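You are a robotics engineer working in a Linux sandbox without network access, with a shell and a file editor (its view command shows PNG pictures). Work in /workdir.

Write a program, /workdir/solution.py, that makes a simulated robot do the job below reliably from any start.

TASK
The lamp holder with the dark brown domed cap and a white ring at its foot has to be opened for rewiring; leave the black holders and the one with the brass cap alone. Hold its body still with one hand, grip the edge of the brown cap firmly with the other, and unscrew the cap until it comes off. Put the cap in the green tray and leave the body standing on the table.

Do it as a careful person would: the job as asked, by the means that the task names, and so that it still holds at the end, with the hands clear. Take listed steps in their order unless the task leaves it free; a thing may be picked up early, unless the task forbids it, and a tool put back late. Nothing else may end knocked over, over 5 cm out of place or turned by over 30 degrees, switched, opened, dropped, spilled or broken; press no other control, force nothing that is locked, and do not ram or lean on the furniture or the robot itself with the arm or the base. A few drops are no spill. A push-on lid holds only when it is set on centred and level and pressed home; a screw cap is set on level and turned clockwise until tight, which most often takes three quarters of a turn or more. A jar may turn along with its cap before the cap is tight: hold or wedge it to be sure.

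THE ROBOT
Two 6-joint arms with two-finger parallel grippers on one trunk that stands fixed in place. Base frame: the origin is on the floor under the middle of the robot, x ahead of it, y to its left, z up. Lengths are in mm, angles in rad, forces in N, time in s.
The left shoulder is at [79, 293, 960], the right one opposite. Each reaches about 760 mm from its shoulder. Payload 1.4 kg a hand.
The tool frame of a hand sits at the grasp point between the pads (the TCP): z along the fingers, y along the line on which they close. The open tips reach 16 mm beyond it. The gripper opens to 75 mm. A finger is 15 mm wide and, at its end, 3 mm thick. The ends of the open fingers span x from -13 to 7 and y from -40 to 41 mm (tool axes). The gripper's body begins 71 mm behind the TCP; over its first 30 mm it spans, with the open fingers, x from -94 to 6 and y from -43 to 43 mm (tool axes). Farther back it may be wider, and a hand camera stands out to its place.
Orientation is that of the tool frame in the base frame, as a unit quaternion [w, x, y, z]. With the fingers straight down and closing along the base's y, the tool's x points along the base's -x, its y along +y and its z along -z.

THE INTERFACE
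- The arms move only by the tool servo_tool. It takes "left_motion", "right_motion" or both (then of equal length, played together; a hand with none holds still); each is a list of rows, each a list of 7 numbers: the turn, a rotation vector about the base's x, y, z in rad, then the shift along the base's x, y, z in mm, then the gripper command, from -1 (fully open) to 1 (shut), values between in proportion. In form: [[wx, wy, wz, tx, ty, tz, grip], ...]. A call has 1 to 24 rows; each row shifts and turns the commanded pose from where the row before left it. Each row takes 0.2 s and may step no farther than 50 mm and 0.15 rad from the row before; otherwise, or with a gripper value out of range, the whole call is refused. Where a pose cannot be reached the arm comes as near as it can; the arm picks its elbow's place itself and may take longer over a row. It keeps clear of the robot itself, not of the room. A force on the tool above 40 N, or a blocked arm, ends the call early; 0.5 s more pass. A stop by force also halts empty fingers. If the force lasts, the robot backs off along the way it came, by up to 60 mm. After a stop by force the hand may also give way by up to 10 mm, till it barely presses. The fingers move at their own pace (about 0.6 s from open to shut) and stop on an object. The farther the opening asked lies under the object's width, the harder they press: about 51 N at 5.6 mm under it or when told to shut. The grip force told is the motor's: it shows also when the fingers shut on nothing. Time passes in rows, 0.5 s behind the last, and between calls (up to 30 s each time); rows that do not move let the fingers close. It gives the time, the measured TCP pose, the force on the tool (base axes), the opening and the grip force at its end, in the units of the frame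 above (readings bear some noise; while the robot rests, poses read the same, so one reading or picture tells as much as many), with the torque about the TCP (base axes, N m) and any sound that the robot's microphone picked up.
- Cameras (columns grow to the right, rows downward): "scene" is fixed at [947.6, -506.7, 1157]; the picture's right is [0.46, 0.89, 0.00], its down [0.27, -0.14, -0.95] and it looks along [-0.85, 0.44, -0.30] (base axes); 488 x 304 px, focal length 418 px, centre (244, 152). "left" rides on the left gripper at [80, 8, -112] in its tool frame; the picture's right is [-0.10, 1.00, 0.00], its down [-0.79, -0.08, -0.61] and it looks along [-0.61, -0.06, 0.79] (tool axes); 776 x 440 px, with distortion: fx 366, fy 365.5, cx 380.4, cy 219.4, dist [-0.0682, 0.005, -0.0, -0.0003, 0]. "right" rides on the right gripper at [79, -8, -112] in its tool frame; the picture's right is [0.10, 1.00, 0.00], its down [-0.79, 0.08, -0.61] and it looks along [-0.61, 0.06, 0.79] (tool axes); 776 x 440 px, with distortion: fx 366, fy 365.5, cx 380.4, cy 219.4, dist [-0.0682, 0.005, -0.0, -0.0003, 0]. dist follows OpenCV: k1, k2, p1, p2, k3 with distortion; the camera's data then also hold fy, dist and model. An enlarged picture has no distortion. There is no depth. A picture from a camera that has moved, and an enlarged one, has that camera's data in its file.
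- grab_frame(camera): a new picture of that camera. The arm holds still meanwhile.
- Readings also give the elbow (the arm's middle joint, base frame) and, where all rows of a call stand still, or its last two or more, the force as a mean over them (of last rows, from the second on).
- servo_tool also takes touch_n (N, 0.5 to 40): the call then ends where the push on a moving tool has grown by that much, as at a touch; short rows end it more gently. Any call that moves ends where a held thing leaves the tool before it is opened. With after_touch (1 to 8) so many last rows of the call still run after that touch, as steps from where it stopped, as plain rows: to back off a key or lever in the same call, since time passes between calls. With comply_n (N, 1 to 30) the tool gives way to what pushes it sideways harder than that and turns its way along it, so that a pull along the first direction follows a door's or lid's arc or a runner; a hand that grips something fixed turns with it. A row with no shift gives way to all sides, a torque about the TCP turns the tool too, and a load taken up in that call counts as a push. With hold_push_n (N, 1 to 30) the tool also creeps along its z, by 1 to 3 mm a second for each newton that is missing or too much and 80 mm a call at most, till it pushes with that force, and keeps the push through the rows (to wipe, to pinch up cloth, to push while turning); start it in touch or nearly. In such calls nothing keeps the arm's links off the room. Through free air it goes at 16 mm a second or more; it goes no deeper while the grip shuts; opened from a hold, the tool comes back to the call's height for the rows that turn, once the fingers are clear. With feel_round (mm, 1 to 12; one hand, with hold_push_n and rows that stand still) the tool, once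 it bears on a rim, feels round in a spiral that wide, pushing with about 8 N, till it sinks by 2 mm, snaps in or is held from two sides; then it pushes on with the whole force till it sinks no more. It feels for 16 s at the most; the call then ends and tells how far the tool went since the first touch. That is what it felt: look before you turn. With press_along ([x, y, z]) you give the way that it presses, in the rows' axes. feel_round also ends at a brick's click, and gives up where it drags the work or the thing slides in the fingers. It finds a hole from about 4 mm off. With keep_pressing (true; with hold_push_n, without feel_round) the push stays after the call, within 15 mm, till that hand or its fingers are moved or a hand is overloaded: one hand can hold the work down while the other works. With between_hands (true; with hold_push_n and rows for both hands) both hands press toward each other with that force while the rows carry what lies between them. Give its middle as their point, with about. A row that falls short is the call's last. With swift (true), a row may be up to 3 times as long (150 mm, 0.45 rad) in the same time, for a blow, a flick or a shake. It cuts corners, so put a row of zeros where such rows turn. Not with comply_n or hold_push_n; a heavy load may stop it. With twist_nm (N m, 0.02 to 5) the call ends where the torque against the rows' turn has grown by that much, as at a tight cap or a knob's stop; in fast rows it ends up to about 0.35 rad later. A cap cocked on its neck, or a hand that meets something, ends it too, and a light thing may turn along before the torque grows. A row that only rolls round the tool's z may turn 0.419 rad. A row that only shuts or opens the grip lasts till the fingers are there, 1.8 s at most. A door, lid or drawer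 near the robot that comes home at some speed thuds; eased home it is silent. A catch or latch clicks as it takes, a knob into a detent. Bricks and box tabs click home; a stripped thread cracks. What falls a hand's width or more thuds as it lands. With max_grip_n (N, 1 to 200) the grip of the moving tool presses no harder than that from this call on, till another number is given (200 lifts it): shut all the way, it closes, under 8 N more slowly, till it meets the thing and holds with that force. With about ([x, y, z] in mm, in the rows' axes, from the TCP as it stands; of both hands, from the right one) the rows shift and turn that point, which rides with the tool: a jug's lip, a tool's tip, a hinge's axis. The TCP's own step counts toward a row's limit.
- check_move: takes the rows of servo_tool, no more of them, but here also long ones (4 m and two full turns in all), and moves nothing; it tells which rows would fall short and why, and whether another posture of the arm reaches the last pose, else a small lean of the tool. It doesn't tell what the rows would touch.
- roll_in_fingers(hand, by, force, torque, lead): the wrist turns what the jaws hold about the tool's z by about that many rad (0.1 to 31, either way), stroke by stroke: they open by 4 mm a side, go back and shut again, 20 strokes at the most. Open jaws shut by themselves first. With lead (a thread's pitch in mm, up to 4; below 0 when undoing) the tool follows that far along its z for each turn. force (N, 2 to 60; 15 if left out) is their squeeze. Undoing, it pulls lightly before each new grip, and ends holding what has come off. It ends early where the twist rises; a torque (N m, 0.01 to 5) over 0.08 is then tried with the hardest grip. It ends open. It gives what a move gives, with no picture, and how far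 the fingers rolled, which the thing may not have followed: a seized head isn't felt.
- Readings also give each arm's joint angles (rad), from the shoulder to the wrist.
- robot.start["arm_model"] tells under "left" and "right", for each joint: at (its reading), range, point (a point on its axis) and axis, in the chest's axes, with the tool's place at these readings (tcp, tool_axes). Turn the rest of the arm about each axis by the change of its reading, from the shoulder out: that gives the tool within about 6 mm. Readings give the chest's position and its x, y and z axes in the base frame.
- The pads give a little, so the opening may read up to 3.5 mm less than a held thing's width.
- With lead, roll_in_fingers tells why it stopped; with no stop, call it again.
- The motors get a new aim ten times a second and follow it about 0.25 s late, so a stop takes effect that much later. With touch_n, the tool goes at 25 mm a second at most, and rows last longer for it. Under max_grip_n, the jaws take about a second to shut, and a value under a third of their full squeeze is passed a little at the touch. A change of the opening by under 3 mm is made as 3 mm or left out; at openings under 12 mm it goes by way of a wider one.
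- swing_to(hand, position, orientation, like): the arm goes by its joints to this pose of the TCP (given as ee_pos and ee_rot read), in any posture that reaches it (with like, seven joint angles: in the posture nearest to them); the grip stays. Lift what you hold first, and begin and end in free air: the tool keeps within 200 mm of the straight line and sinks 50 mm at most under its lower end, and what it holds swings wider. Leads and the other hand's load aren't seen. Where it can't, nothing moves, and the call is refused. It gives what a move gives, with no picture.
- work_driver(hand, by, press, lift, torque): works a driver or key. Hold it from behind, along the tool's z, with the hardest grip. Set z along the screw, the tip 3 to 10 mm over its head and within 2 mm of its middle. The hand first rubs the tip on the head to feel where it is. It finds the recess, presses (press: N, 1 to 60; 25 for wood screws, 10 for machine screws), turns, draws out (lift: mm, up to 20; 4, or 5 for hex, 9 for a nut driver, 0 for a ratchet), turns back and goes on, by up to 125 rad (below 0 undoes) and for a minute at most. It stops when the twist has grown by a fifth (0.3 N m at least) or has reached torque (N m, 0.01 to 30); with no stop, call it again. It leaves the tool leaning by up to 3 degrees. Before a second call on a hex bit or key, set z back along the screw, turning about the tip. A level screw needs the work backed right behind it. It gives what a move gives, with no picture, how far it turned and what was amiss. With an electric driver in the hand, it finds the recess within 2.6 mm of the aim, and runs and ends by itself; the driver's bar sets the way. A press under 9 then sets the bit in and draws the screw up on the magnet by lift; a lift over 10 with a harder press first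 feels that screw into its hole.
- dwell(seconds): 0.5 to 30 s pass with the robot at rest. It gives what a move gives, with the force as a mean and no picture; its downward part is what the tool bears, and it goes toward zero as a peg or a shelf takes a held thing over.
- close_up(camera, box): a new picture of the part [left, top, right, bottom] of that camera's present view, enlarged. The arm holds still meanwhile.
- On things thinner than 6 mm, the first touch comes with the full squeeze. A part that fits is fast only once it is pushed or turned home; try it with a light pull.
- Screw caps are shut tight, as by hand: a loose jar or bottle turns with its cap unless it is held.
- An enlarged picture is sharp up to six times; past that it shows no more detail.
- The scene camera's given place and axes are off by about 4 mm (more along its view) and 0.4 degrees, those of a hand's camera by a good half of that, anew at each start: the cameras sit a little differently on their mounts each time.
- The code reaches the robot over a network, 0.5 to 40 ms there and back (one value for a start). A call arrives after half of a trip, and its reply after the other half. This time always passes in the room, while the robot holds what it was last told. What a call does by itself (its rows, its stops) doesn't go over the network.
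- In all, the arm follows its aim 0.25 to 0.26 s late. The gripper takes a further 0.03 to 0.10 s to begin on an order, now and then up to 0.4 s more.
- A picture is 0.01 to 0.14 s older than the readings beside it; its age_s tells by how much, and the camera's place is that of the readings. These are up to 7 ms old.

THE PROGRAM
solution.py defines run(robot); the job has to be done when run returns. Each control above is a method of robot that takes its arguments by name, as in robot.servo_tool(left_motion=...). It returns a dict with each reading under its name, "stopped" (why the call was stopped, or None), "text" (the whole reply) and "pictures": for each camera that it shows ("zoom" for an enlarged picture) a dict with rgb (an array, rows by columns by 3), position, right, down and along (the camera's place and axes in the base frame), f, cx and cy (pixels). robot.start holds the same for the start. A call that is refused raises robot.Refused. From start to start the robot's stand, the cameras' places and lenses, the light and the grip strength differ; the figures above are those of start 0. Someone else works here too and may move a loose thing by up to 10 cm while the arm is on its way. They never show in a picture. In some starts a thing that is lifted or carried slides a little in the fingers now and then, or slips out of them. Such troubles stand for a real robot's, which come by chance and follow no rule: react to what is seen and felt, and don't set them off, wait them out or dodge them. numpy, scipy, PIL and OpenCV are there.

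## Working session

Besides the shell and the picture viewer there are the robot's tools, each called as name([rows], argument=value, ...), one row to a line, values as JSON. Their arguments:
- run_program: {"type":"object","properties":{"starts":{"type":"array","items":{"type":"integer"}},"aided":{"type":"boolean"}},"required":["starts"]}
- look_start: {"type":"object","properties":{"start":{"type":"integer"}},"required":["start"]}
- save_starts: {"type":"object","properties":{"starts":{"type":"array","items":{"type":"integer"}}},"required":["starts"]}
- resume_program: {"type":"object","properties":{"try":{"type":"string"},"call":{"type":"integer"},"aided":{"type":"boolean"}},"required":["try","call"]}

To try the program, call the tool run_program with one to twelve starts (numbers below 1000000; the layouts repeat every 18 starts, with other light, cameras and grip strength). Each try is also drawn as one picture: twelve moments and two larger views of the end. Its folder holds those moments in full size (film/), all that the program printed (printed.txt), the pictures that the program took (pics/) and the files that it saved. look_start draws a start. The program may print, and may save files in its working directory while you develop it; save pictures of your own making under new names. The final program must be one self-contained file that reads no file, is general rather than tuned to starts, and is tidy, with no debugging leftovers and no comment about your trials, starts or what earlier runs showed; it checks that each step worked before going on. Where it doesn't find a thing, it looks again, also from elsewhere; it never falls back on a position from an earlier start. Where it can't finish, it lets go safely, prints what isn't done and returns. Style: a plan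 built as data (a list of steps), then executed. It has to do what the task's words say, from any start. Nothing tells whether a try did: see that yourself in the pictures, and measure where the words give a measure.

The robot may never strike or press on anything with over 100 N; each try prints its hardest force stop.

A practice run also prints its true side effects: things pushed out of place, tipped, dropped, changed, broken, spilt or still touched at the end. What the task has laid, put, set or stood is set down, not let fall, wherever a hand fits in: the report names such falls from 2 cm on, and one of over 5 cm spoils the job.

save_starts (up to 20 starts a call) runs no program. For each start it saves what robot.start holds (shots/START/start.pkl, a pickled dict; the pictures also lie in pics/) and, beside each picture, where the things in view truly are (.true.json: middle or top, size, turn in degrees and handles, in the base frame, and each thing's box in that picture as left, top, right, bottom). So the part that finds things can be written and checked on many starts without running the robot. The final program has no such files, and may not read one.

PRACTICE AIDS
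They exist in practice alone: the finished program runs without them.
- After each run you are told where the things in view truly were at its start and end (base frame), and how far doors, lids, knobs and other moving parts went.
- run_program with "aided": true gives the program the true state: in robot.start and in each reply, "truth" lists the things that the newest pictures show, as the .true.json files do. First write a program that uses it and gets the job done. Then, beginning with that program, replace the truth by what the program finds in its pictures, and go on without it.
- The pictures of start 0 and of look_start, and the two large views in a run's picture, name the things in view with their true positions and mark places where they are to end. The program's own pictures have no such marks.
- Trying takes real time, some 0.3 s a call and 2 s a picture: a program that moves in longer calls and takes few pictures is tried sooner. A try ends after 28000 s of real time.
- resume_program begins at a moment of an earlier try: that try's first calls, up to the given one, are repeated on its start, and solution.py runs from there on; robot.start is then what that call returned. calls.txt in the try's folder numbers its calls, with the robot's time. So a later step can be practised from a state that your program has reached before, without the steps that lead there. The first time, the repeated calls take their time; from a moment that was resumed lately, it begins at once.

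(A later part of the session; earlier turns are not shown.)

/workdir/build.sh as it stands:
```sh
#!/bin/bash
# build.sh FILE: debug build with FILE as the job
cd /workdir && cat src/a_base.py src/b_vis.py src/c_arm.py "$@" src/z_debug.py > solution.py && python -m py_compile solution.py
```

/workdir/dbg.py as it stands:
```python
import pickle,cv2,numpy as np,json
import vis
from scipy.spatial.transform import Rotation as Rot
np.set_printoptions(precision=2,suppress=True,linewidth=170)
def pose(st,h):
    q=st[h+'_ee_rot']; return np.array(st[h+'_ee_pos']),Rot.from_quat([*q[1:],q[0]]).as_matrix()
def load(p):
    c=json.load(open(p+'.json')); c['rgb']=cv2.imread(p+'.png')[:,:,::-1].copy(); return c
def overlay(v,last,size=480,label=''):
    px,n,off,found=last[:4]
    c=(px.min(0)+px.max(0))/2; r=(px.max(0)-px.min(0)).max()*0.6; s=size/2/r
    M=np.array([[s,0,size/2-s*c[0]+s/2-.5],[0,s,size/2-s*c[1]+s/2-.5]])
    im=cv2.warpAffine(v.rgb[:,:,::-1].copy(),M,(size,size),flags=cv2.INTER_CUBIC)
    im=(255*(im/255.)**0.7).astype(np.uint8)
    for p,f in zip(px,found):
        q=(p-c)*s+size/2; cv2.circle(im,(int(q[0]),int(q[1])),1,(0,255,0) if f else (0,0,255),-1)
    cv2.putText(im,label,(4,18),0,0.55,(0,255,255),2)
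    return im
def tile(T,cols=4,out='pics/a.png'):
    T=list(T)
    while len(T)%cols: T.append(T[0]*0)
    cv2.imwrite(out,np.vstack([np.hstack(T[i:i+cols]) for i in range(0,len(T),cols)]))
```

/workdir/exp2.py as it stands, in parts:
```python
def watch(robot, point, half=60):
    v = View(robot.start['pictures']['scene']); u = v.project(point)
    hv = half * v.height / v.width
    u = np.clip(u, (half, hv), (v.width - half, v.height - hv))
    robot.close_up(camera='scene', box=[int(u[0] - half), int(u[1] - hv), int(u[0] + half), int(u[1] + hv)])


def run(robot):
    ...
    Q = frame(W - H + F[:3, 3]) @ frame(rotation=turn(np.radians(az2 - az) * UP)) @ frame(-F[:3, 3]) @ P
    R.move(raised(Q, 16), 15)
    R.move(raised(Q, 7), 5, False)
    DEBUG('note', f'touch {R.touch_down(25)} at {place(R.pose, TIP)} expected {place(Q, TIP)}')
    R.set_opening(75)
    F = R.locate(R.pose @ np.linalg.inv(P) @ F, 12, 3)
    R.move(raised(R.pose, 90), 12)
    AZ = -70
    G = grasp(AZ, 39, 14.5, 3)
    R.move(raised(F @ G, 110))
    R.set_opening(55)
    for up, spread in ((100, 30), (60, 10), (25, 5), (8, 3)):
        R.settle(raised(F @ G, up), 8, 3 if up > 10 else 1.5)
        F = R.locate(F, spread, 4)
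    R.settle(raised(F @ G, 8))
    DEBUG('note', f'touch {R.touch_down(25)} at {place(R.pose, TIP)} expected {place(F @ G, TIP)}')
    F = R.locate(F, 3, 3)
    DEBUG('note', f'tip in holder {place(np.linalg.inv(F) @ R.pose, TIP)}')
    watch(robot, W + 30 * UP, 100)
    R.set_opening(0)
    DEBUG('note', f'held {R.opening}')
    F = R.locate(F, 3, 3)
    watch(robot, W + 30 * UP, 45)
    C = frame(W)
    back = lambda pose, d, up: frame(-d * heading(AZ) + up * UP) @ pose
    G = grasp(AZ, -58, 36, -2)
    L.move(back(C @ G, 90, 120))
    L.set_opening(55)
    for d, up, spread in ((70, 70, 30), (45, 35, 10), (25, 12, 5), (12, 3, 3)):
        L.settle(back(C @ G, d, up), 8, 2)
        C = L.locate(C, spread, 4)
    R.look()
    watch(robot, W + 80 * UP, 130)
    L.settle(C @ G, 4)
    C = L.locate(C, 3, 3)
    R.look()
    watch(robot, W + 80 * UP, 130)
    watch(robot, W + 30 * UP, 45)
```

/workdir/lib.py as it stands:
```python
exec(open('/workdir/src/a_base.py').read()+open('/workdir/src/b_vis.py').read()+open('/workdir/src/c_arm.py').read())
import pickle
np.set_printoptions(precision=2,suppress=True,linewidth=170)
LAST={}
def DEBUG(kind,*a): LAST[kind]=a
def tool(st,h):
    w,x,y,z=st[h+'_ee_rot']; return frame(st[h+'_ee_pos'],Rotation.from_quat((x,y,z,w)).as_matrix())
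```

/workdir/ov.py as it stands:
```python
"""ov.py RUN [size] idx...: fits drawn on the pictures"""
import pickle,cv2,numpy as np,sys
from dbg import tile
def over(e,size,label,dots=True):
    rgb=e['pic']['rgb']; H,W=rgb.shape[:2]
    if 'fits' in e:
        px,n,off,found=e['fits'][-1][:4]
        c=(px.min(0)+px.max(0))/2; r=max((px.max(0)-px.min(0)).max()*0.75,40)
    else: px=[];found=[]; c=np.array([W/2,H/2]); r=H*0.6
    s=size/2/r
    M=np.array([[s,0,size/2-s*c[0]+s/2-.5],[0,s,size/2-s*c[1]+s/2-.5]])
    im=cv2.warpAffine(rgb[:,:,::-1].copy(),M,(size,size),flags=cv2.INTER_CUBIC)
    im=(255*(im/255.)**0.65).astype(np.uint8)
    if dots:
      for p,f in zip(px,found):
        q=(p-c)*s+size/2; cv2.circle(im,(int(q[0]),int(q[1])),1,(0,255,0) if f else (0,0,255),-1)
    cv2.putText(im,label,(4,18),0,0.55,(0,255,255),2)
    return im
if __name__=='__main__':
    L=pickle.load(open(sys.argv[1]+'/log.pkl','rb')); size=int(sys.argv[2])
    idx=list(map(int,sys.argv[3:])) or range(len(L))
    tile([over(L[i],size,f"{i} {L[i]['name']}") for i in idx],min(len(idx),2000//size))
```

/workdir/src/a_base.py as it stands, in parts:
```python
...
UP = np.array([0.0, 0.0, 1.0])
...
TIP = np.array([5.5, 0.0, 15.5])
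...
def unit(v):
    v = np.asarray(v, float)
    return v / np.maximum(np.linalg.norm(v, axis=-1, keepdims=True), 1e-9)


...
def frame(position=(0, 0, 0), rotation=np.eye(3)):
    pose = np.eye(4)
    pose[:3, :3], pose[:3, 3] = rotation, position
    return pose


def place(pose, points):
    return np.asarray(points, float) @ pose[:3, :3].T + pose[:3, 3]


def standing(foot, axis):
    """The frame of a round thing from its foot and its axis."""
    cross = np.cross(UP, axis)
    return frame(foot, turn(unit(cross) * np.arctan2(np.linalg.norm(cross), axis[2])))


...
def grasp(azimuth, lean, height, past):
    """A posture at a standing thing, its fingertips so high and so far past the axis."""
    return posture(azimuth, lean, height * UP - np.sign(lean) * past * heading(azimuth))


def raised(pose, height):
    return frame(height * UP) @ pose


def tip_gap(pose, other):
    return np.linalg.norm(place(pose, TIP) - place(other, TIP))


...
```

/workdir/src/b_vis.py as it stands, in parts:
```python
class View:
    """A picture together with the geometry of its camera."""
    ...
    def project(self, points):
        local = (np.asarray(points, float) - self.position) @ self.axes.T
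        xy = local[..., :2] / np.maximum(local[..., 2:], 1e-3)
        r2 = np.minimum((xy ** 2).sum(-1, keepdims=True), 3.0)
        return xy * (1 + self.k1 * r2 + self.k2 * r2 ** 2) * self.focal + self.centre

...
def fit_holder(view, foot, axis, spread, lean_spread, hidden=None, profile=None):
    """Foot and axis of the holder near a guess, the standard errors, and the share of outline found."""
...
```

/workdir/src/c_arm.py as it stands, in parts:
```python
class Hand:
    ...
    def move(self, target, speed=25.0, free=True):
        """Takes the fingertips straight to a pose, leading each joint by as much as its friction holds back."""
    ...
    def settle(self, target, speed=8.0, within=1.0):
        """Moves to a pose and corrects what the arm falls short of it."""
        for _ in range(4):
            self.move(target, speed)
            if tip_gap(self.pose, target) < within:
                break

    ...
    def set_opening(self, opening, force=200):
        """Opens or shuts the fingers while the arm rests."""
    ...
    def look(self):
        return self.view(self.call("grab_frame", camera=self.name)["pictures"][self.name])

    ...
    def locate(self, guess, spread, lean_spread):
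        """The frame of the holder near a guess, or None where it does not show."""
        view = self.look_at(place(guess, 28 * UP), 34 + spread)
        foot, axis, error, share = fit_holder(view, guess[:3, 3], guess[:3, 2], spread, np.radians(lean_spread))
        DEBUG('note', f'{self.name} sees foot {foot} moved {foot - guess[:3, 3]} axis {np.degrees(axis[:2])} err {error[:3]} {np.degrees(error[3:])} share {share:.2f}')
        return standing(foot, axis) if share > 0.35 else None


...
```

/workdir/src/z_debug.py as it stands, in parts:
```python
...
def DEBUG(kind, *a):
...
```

View /workdir/pics/a.png

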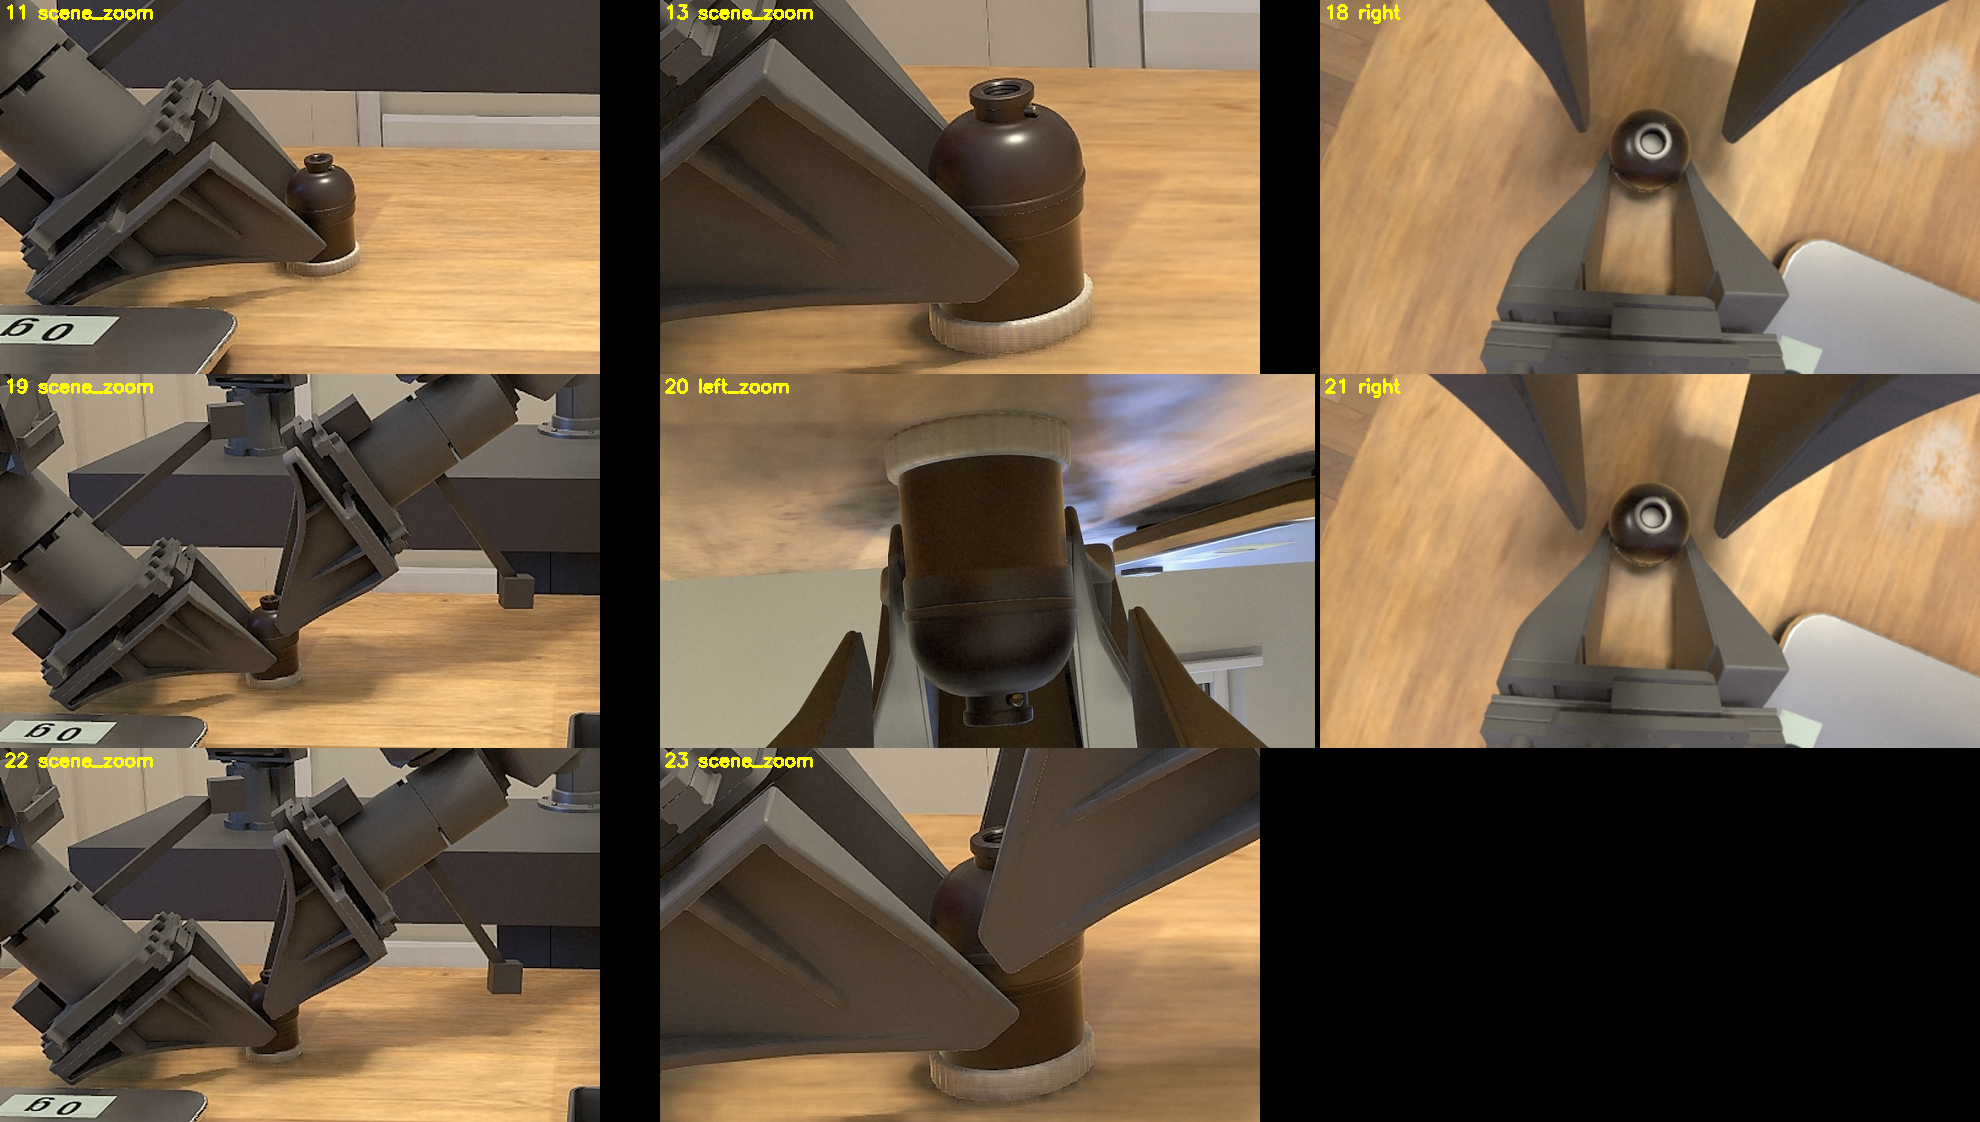

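View /workdir/pics/b.png

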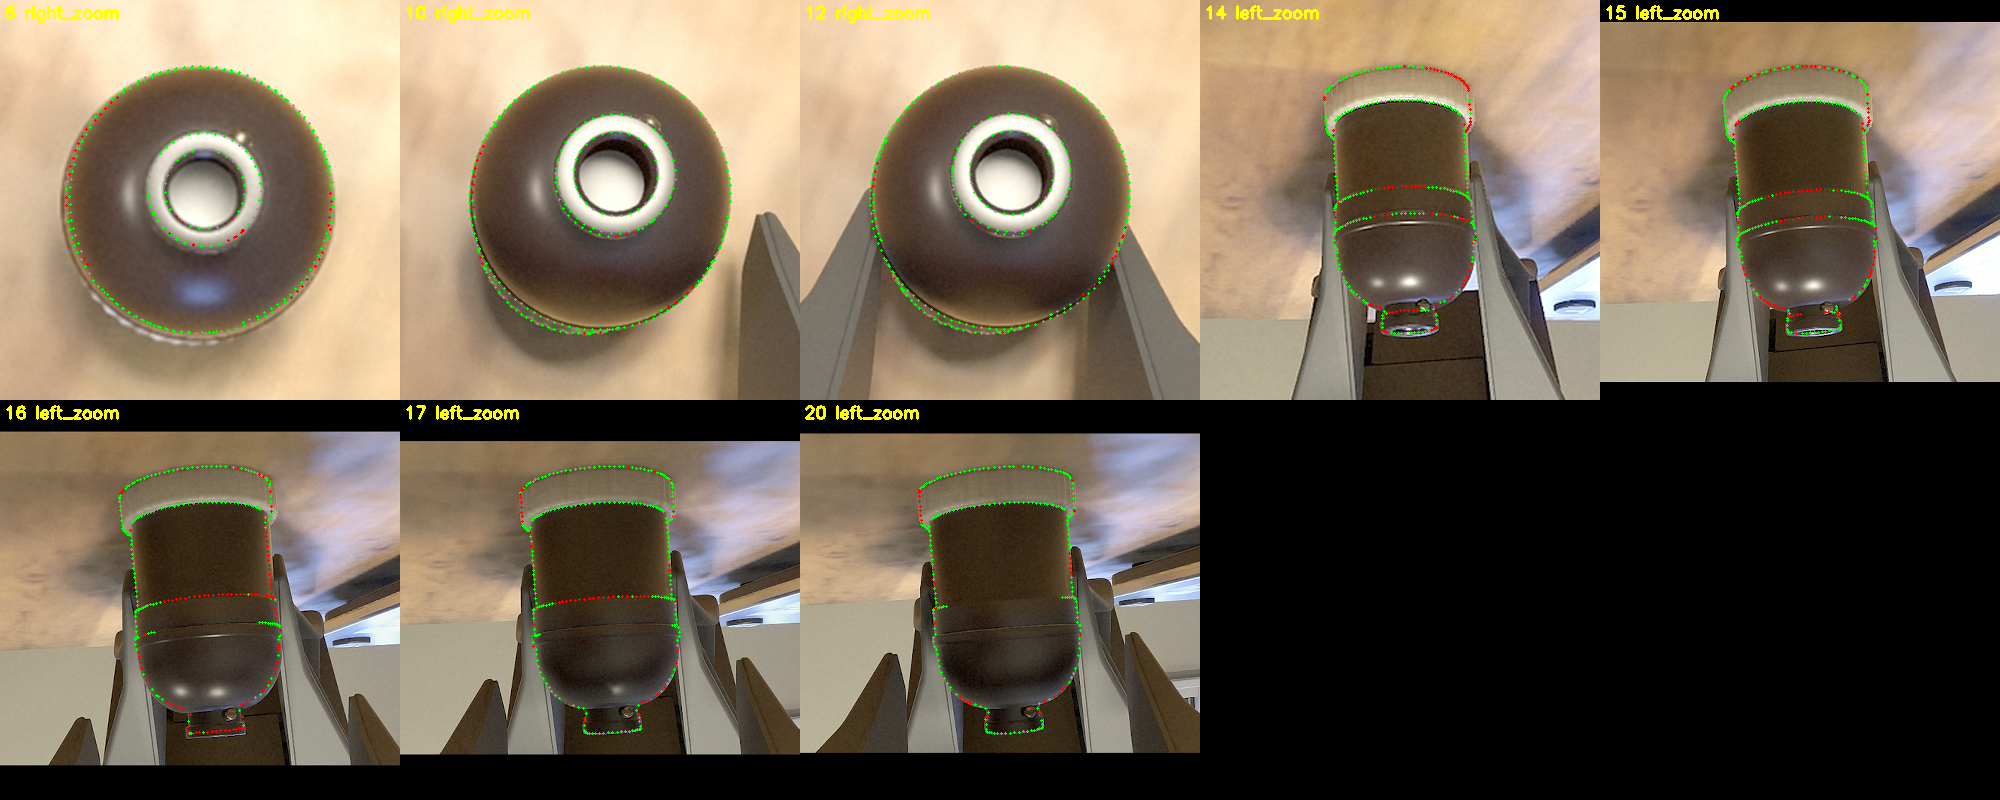

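```bash
cd /workdir && python - <<'E'
s=open('exp2.py').read()
s=s.replace("G = grasp(AZ, 39, 14.5, 3)","G = grasp(AZ, 36.5, 16, 3.5)")
s=s[:s.index("    R.look()\n    watch(robot, W + 80")]
s=s.replace("    watch(robot, W + 30 * UP, 100)\n","")
s+='''    ends = [grasp(AZ + rel, -58, 36, -2) for rel in (-20, 20)]
    L.settle(back(C @ ends[1], 6, 2), 8, 2)
    CB = L.locate(C, 8, 3)
    L.settle(CB @ ends[1], 5)
    CB = L.locate(CB, 3, 2)
    L.set_opening(48)
    L.move(raised(C @ ends[0], 2), 10)
    CA = L.locate(C, 8, 3)
    for k in range(14):
        L.settle(CA @ ends[0], 5, 1.5)
        CA = L.locate(CA, 3, 2)
        if tip_gap(L.pose, CA @ ends[0]) > 2:
            L.settle(CA @ ends[0], 5, 1.2)
        L.set_opening(0)
        DEBUG('note', f'stroke {k} grip {L.opening} {readings["left_gripper_force"]} hold {R.opening}')
        L.move(CB @ ends[1], 8, False)
        DEBUG('note', f'after {L.opening} hold {R.opening} F {readings["right_ft_force"]} {readings["right_moment"]} tip {place(R.pose, TIP)}')
        if k % 4 == 0: watch(robot, W + 30 * UP, 45)
        L.set_opening(48)
        CB = L.locate(CB, 3, 2)
        F = R.locate(F, 3, 2)
        L.move(CA @ ends[0], 10)
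'''
open('exp2.py','w').write(s)
E
./build.sh exp2.py
```

```text
(no output)
```

run_program(starts=[1], aided=true)

```text
start 1: the program ran to its end; ended at 196 s after 222 calls; force stops 0; side effects: brown holder is still touched; picture: runs/010_start1/film.png
truly, at the start (base frame, mm): brown lamp holder middle [420.0, -90.0, 780.0], turned 180.0 degrees; sorting tray middle [320.0, 90.0, 774.0], turned 180.0 degrees; brown lamp holder cap middle [420.0, -90.0, 805.0], turned 180.0 degrees; sorting tray middle [478.0, 60.0, 774.0], turned 179.0 degrees; kitchen scale tare button middle [452.0, -345.0, 779.0], slid to -0.0 (shut 0.0, open 2.0); kitchen scale middle [538.0, -290.0, 769.0], turned -90.0 degrees; screwdriver middle [445.0, 399.0, 768.0], turned 0.0 degrees; dusting brush middle [670.0, -150.0, 768.0], turned -6.0 degrees; bulb carton middle [686.0, 295.0, 785.0], turned 178.0 degrees
truly, at the end (base frame, mm): brown lamp holder middle [339.0, -201.0, 781.0], turned 169.0 degrees; brown lamp holder cap middle [340.0, -201.0, 808.0], turned 4.0 degrees; kitchen scale tare button middle [452.0, -345.0, 779.0], slid to -0.0 (shut 0.0, open 2.0); kitchen scale middle [538.0, -290.0, 769.0], turned -90.0 degrees; sorting tray middle [320.0, 90.0, 774.0], turned 180.0 degrees; sorting tray middle [478.0, 60.0, 774.0], turned 179.0 degrees
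truly, parts that move: kitchen scale tare button slides from 0 (shut) to 2 (open) mm: -0 at the start, -0 to -0 on the way, -0 at the end
```

```bash
cd /workdir && grep -n "tip in\|held\|touch" runs/010_start1/trace.txt; awk '/stroke 0/{f=1} f' runs/010_start1/trace.txt | cut -c1-140 | sed 's/ err \[0.*share/ share/' | head -24;  awk '/stroke 12/{f=1} f' runs/010_start1/trace.txt | cut -c1-140 | sed 's/ err \[0.*share/ share/'; grep -c . runs/010_start1/trace.txt; python - <<'E'
import pickle
from ov import *
L=pickle.load(open('runs/010_start1/log.pkl','rb'))
sc=[i for i,e in enumerate(L) if e['name']=='scene_zoom'][-4:]
r=[i for i,e in enumerate(L) if e['name']=='right_zoom'][-14:]
l=[i for i,e in enumerate(L) if e['name']=='left_zoom'][-28:]
idx=sc+r[:1]+r[-1:]+l[:2]+l[14:16]+l[-2:]
tile([over(L[i],330,f"{i} {L[i]['name']}") for i in idx],6)
E
```

```text
20:[4] touch True at [ 349.  -196.8  775.2] expected [ 349.  -199.3  776.2]
42:[9] touch True at [ 333.3 -196.5  763.7] expected [ 333.7 -197.2  770.5]
44:[10] tip in holder [-1.8  3.4  8.7]
45:[10] held 34.5
[20] stroke 0 grip 32.0 59.0 hold 34.5
   #84 l t78 tip [ 326.5 -216.4  822. ] err [-0.6 -0.8  1.7] 0.8deg F [-0.2, 1.9, -2.7] M [-0.03, -0.14, -0.07] op 32.0
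[20] after 32.0 hold 34.2 F [0.8, -0.2, -1.3] [0.0, 0.04, 0.05] tip [ 331.8 -196.3  764.2]
[22] left sees foot [ 328.8 -219.8  785.1] moved [-0.8  0.4  0.5] axis [-1.7  4.4] share 0.82
[23] right sees foot [ 332.8 -200.1  754.4] moved [-1.  -0.2 -0.1] axis [1.2 1.4] share 0.96
   #89 l t81 tip [ 332.2 -216.3  817.6] err [ 0.5 -0.6  1.3] 0.3deg F [-3.9, 3.7, 0.6] M [-0.1, -0.04, 0.08] op 48.0
   #90 l t82 tip [ 331.1 -217.1  818. ] err [-0.6 -1.4  1.7] 0.4deg F [0.7, -0.5, -0.4] M [-0.01, 0.01, 0.06] op 48.0
   #91 l t82 tip [ 332.8 -216.2  817.8] err [ 1.1 -0.5  1.5] 0.3deg F [-0.3, -1.0, 0.6] M [-0.01, -0.04, 0.04] op 48.0
   #92 l t83 tip [ 330.4 -214.9  815.3] err [-1.3  0.8 -1. ] 0.3deg F [-1.5, 0.9, 2.1] M [-0.06, -0.07, -0.02] op 48.0
   #93 l t84 tip [ 332.  -215.4  817.2] err [0.3 0.3 0.9] 0.2deg F [-2.3, 2.0, -1.6] M [-0.01, -0.1, 0.03] op 48.0
[24] left sees foot [ 332.9 -220.2  782. ] moved [-0.7 -0.2  1.4] axis [-2.5  3.5] share 0.78
[24] stroke 1 grip 32.5 58.8 hold 34.5
   #97 l t88 tip [ 325.8 -216.9  822.1] err [-0.7 -1.3  1.3] 0.6deg F [0.9, 0.2, -0.5] M [-0.02, -0.08, -0.12] op 32.5
[24] after 32.5 hold 34.2 F [0.4, -0.7, 0.5] [-0.08, 0.02, 0.03] tip [ 331.9 -196.9  764. ]
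[25] left sees foot [ 328.1 -219.8  785. ] moved [-0.7 -0.  -0.2] axis [-1.4  3.8] share 0.77
[26] right sees foot [ 332.5 -200.5  754.4] moved [-0.2 -0.4 -0. ] axis [1.5 1.1] share 0.92
   #101 l t91 tip [ 331.3 -216.9  818.7] err [-0.1 -0.9  1. ] 0.3deg F [-4.1, 4.4, 0.3] M [-0.06, -0.02, 0.13] op 48.5
   #102 l t92 tip [ 331.6 -216.9  819.6] err [ 0.3 -0.9  1.9] 0.2deg F [-1.7, 1.6, -0.4] M [-0.06, -0.03, 0.06] op 48.5
   #103 l t93 tip [ 331.2 -217.7  819.7] err [-0.2 -1.7  2. ] 0.2deg F [0.4, -0.6, 0.7] M [0.05, 0.03, -0.08] op 48.5
   #104 l t93 tip [ 330.6 -215.4  816.7] err [-0.8  0.7 -1.1] 0.1deg F [1.0, -2.0, 0.5] M [0.09, 0.06, 0.0] op 48.5
[27] left sees foot [ 332.1 -219.5  780.9] moved [-0.8  0.7 -1.1] axis [-2.  3.] share 0.76
[27] stroke 2 grip 32.0 58.6 hold 34.2
   #108 l t98 tip [ 326.1 -215.4  820.6] err [ 0.2  0.5 -0.2] 0.7deg F [-1.8, 5.6, 2.9] M [0.01, -0.08, -0.09] op 32.0
[27] after 32.0 hold 34.2 F [0.1, -1.9, -0.5] [-0.02, 0.14, 0.02] tip [ 332.2 -197.3  763.8]
[59] stroke 12 grip 32.5 59.0 hold 34.2
   #207 l t185 tip [ 325.8 -215.9  820. ] err [ 0.1  0.3 -0.4] 0.7deg F [-2.0, 7.7, 1.8] M [-0.13, -0.08, -0.05] op 32.5
[59] after 32.5 hold 34.2 F [0.5, -0.7, -0.1] [-0.07, -0.02, 0.04] tip [ 332.6 -196.6  763.7]
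[61] left sees foot [ 328.7 -219.   784.9] moved [0.9 1.  0.3] axis [-1.4  3.4] share 0.73
[62] right sees foot [ 333.4 -199.9  757. ] moved [-0.1  0.1  0.4] axis [1.4 0.7] share 0.93
   #212 l t188 tip [ 331.6 -214.9  815.9] err [-0.1  0.4 -0.5] 0.2deg F [-3.5, 4.1, 1.6] M [-0.06, -0.03, 0.1] op 48.5
   #213 l t188 tip [ 330.4 -216.3  818.3] err [-1.2 -1.   1.9] 0.4deg F [0.3, -0.7, -1.2] M [-0.01, -0.05, 0.02] op 48.5
   #214 l t189 tip [ 331.5 -215.6  817.2] err [-0.1 -0.3  0.8] 0.2deg F [1.6, -3.2, 0.4] M [0.01, -0.02, -0.06] op 48.5
[63] left sees foot [ 331.9 -218.8  779.5] moved [-1.1  0.1 -1.1] axis [-1.8  2.3] share 0.67
[63] stroke 13 grip 32.5 59.2 hold 34.2
   #218 l t193 tip [ 326.1 -215.4  820.6] err [-0.5 -0.1 -0.2] 0.3deg F [-2.4, 5.6, 2.4] M [-0.1, -0.06, -0.08] op 32.5
[63] after 32.5 hold 34.2 F [-0.3, 1.4, -0.1] [0.04, 0.06, -0.02] tip [ 333.2 -196.7  763.5]
[64] left sees foot [ 328.8 -219.5  785. ] moved [ 0.1 -0.5  0.1] axis [-1.6  3.6] share 0.73
[65] right sees foot [ 334.  -200.2  757. ] moved [ 0.6 -0.4  0. ] axis [1.3 0.6] share 0.94
   #222 l t196 tip [ 330.8 -214.5  814.8] err [ 0.1  0.9 -0.6] 0.2deg F [-4.3, 5.5, 1.9] M [-0.06, -0.06, 0.13] op 48.5
193
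```

View /workdir/pics/a.png

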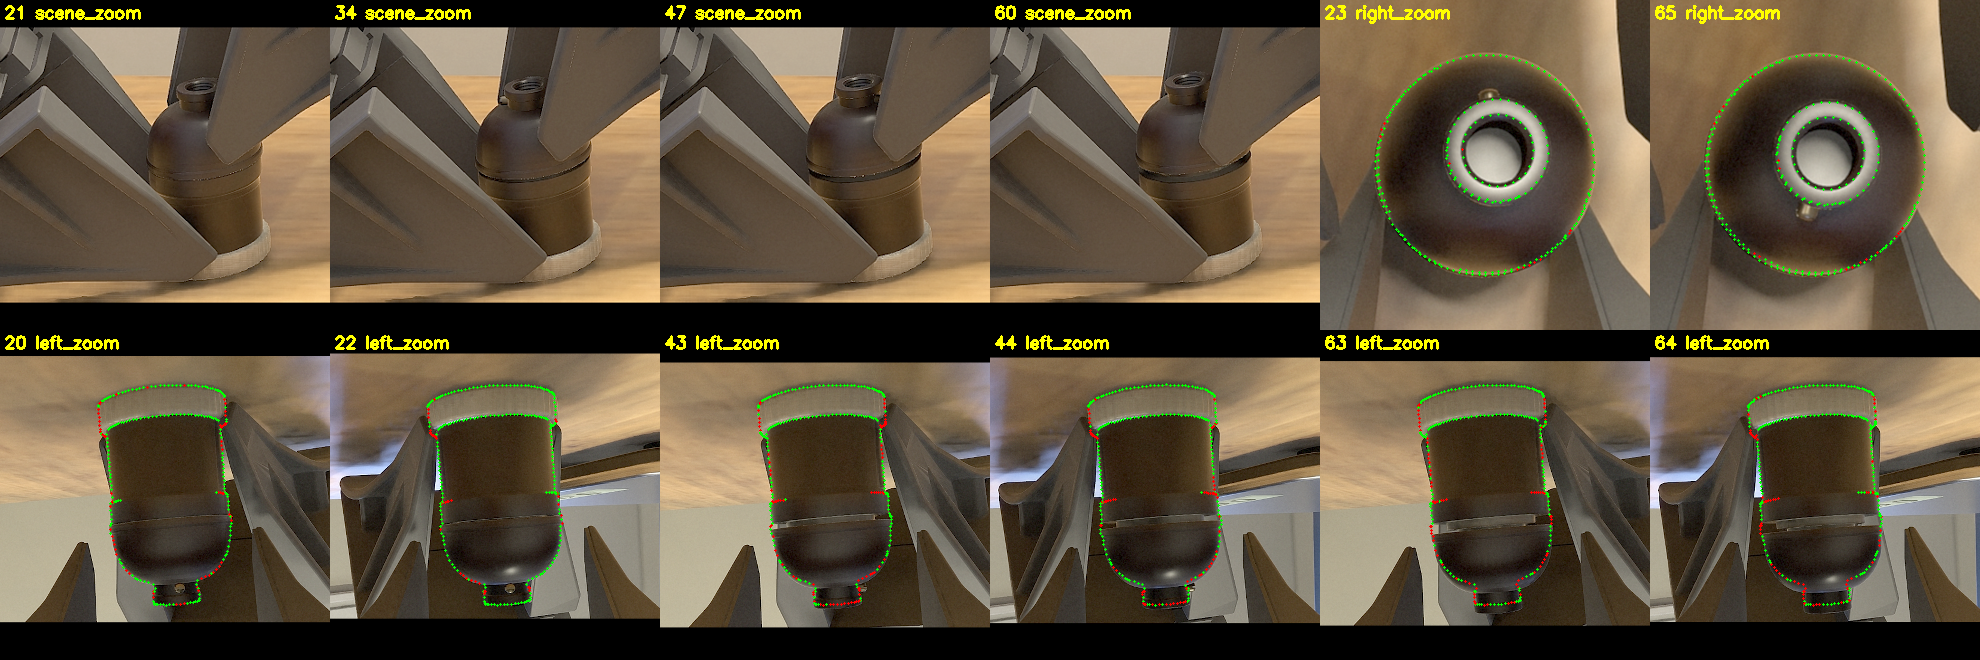

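```bash
cd /workdir && sed -n '33,46p' runs/010_start1/trace.txt | cut -c1-150; grep "right sees" runs/010_start1/trace.txt | tail -15 | sed 's/moved.*axis/axis/; s/err.*//' ; grep "stroke" runs/010_start1/trace.txt | awk '{printf "%s ",$5}'; python - <<'E'
import pickle
from ov import *
L=pickle.load(open('runs/010_start1/log.pkl','rb'))
l=[i for i,e in enumerate(L) if e['name']=='left_zoom'][-28:]
tile([over(L[i],280,f"{k+1}",False) for k,i in enumerate(l[1::2])],7)
E
```

```text
   #41 r t41 tip [ 335.4 -196.9  779. ] err [1.8 0.3 0.5] 0.3deg F [-1.2, 0.0, -0.5] M [0.06, 0.05, 0.03] op 54.8
   #42 r t42 tip [ 333.7 -197.8  779.1] err [ 0.  -0.6  0.5] 0.3deg F [1.6, 0.4, 2.2] M [0.02, 0.02, -0.05] op 54.8
   #43 r t43 tip [ 332.4 -197.3  775.4] err [-1.2  0.5 -0.7] 0.2deg F [-2.6, 1.4, 2.6] M [0.02, 0.07, -0.03] op 54.8
   #44 r t44 tip [ 334.7 -198.   772.7] err [ 1.  -0.2 -0.3] 0.2deg F [-2.1, 0.6, -0.7] M [0.03, 0.09, -0.05] op 54.8
   #45 r t44 tip [ 333.7 -197.5  769.8] err [ 0.   0.3 -0.2] 0.2deg F [0.0, 0.9, 2.3] M [0.0, 0.01, 0.02] op 54.8
   #46 r t45 tip [ 332.9 -198.1  766.6] err [-0.8 -0.3 -0.5] 0.3deg F [-3.0, 1.6, 2.2] M [0.02, 0.04, -0.01] op 54.8
   #47 r t46 tip [ 333.1 -197.3  763.9] err [-0.6  0.4 -0.1] 0.5deg F [-0.7, 0.4, 1.2] M [-0.06, 0.06, -0.02] op 54.8
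   #48 r t46 tip [ 333.4 -196.8  763.2] err [-0.3  0.9  2.1] 0.4deg F [-0.2, -0.6, 4.4] M [-0.05, -0.13, -0.03] op 54.5
   #49 r t48 tip [ 333.5 -197.2  763. ] err [-0.2  0.6  4.9] 0.6deg F [-0.8, 0.8, 5.5] M [-0.08, -0.08, -0.04] op 54.5
[9] touch True at [ 333.3 -196.5  763.7] expected [ 333.7 -197.2  770.5]
[10] right sees foot [ 335.  -200.2  755.1] moved [0.2 0.7 0.5] axis [0.4 1.8] err [0.1 0.1 0.2] [0.1 0.1] share 0.93
[10] tip in holder [-1.8  3.4  8.7]
[10] held 34.5
[11] right sees foot [ 333.8 -199.9  754.5] moved [-1.2  0.4 -0.6] axis [0.6 1.6] err [0.1 0.1 0.2] [0.2 0.1] share 0.89
[11] right sees foot [ 333.8 -199.9  754.5] axis [0.6 1.6] 
[23] right sees foot [ 332.8 -200.1  754.4] axis [1.2 1.4] 
[26] right sees foot [ 332.5 -200.5  754.4] axis [1.5 1.1] 
[29] right sees foot [ 332.5 -200.6  754.6] axis [1.6 0.8] 
[32] right sees foot [ 332.4 -200.4  754.9] axis [1.7 0.7] 
[36] right sees foot [ 333.2 -200.3  755. ] axis [1.5 0.6] 
[39] right sees foot [ 333.1 -200.1  755.5] axis [1.5 0.5] 
[42] right sees foot [ 333.5 -200.2  755.4] axis [1.5 0.7] 
[45] right sees foot [ 333.7 -199.8  755.7] axis [1.2 0.6] 
[49] right sees foot [ 333.8 -199.5  756.2] axis [1.4 0.4] 
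[52] right sees foot [ 333.3 -199.7  756.3] axis [1.5 0.6] 
[55] right sees foot [ 333.8 -200.   756.2] axis [1.3 0.7] 
[58] right sees foot [ 333.5 -200.   756.5] axis [1.3 0.7] 
[62] right sees foot [ 333.4 -199.9  757. ] axis [1.4 0.7] 
[65] right sees foot [ 334.  -200.2  757. ] axis [1.3 0.6] 
32.0 32.5 32.0 32.0 32.2 32.0 31.5 31.5 32.2 32.5 32.5 32.8 32.5 32.5 
```

View /workdir/pics/a.png

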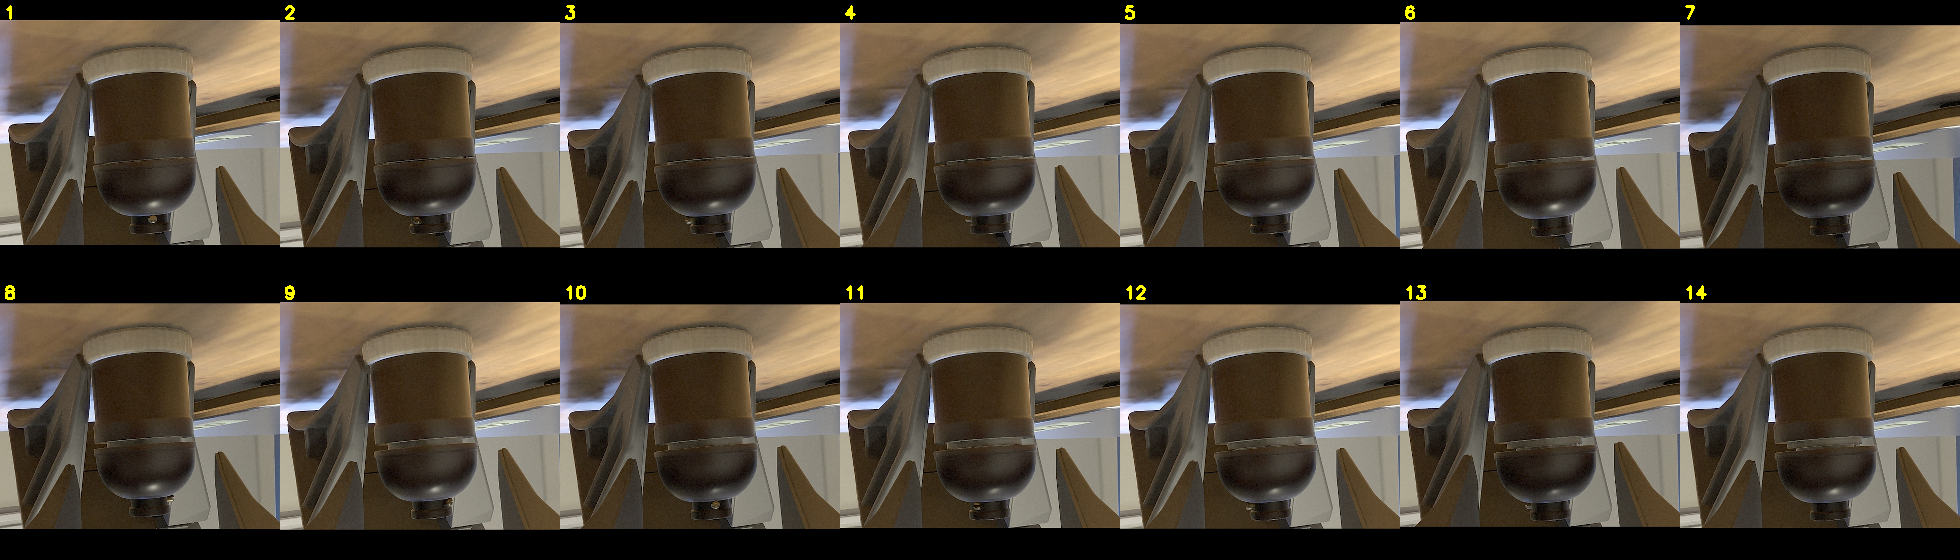

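```bash
cd /workdir && python - <<'E'
from lib import *
L=pickle.load(open('runs/009_start1/log.pkl','rb'))
e=L[11]; v=View(e['pic']); P=tool(e['st'],'right'); w=e['st']['right_opening']/2
k=2.2
im=cv2.resize(v.rgb[:,:,::-1].copy(),None,fx=k,fy=k,interpolation=cv2.INTER_CUBIC); im=(255*(im/255.)**0.6).astype(np.uint8)
F=standing([338.3,-201.2,754.9],unit([np.radians(.4),np.radians(2.),1]))
foot,axis,_,sh=fit_holder(v,np.array([343.,-202,760]),UP,10,0.005); print(foot,sh)
T=frame(foot)@np.linalg.inv(F)@P
def dot(X,c):
    q=v.project(X)*k; cv2.circle(im,tuple(q.astype(int).tolist()),3,c,-1)
for s in (1,-1):
  for x,t,z in ((5.5,0,15.5),(-5.7,3,15.5),(-44,12,-26),(-66,17,-38),(-91,22,-46),(-91,0,-46),(-91,22,-62),(5.5,22,-62)):
    X=place(T,[x,s*(w+t),z]); dot(X,(0,255,0) if s>0 else (0,0,255))
    if x==-91: print(s,X)
for y in range(-400,-179,20): dot(np.array([453,y,778.])+foot-[343,-202,760],(255,0,0))
cv2.imwrite('pics/a.png',im)
E
```

```text
[ 333.33 -198.02  754.15] 0.6697247706422018
1 [ 415.16 -285.25  761.46]
1 [ 394.49 -292.77  761.66]
1 [ 418.73 -294.73  773.85]
-1 [ 322.6  -318.93  762.35]
-1 [ 343.28 -311.41  762.15]
-1 [ 326.17 -328.42  774.73]
```

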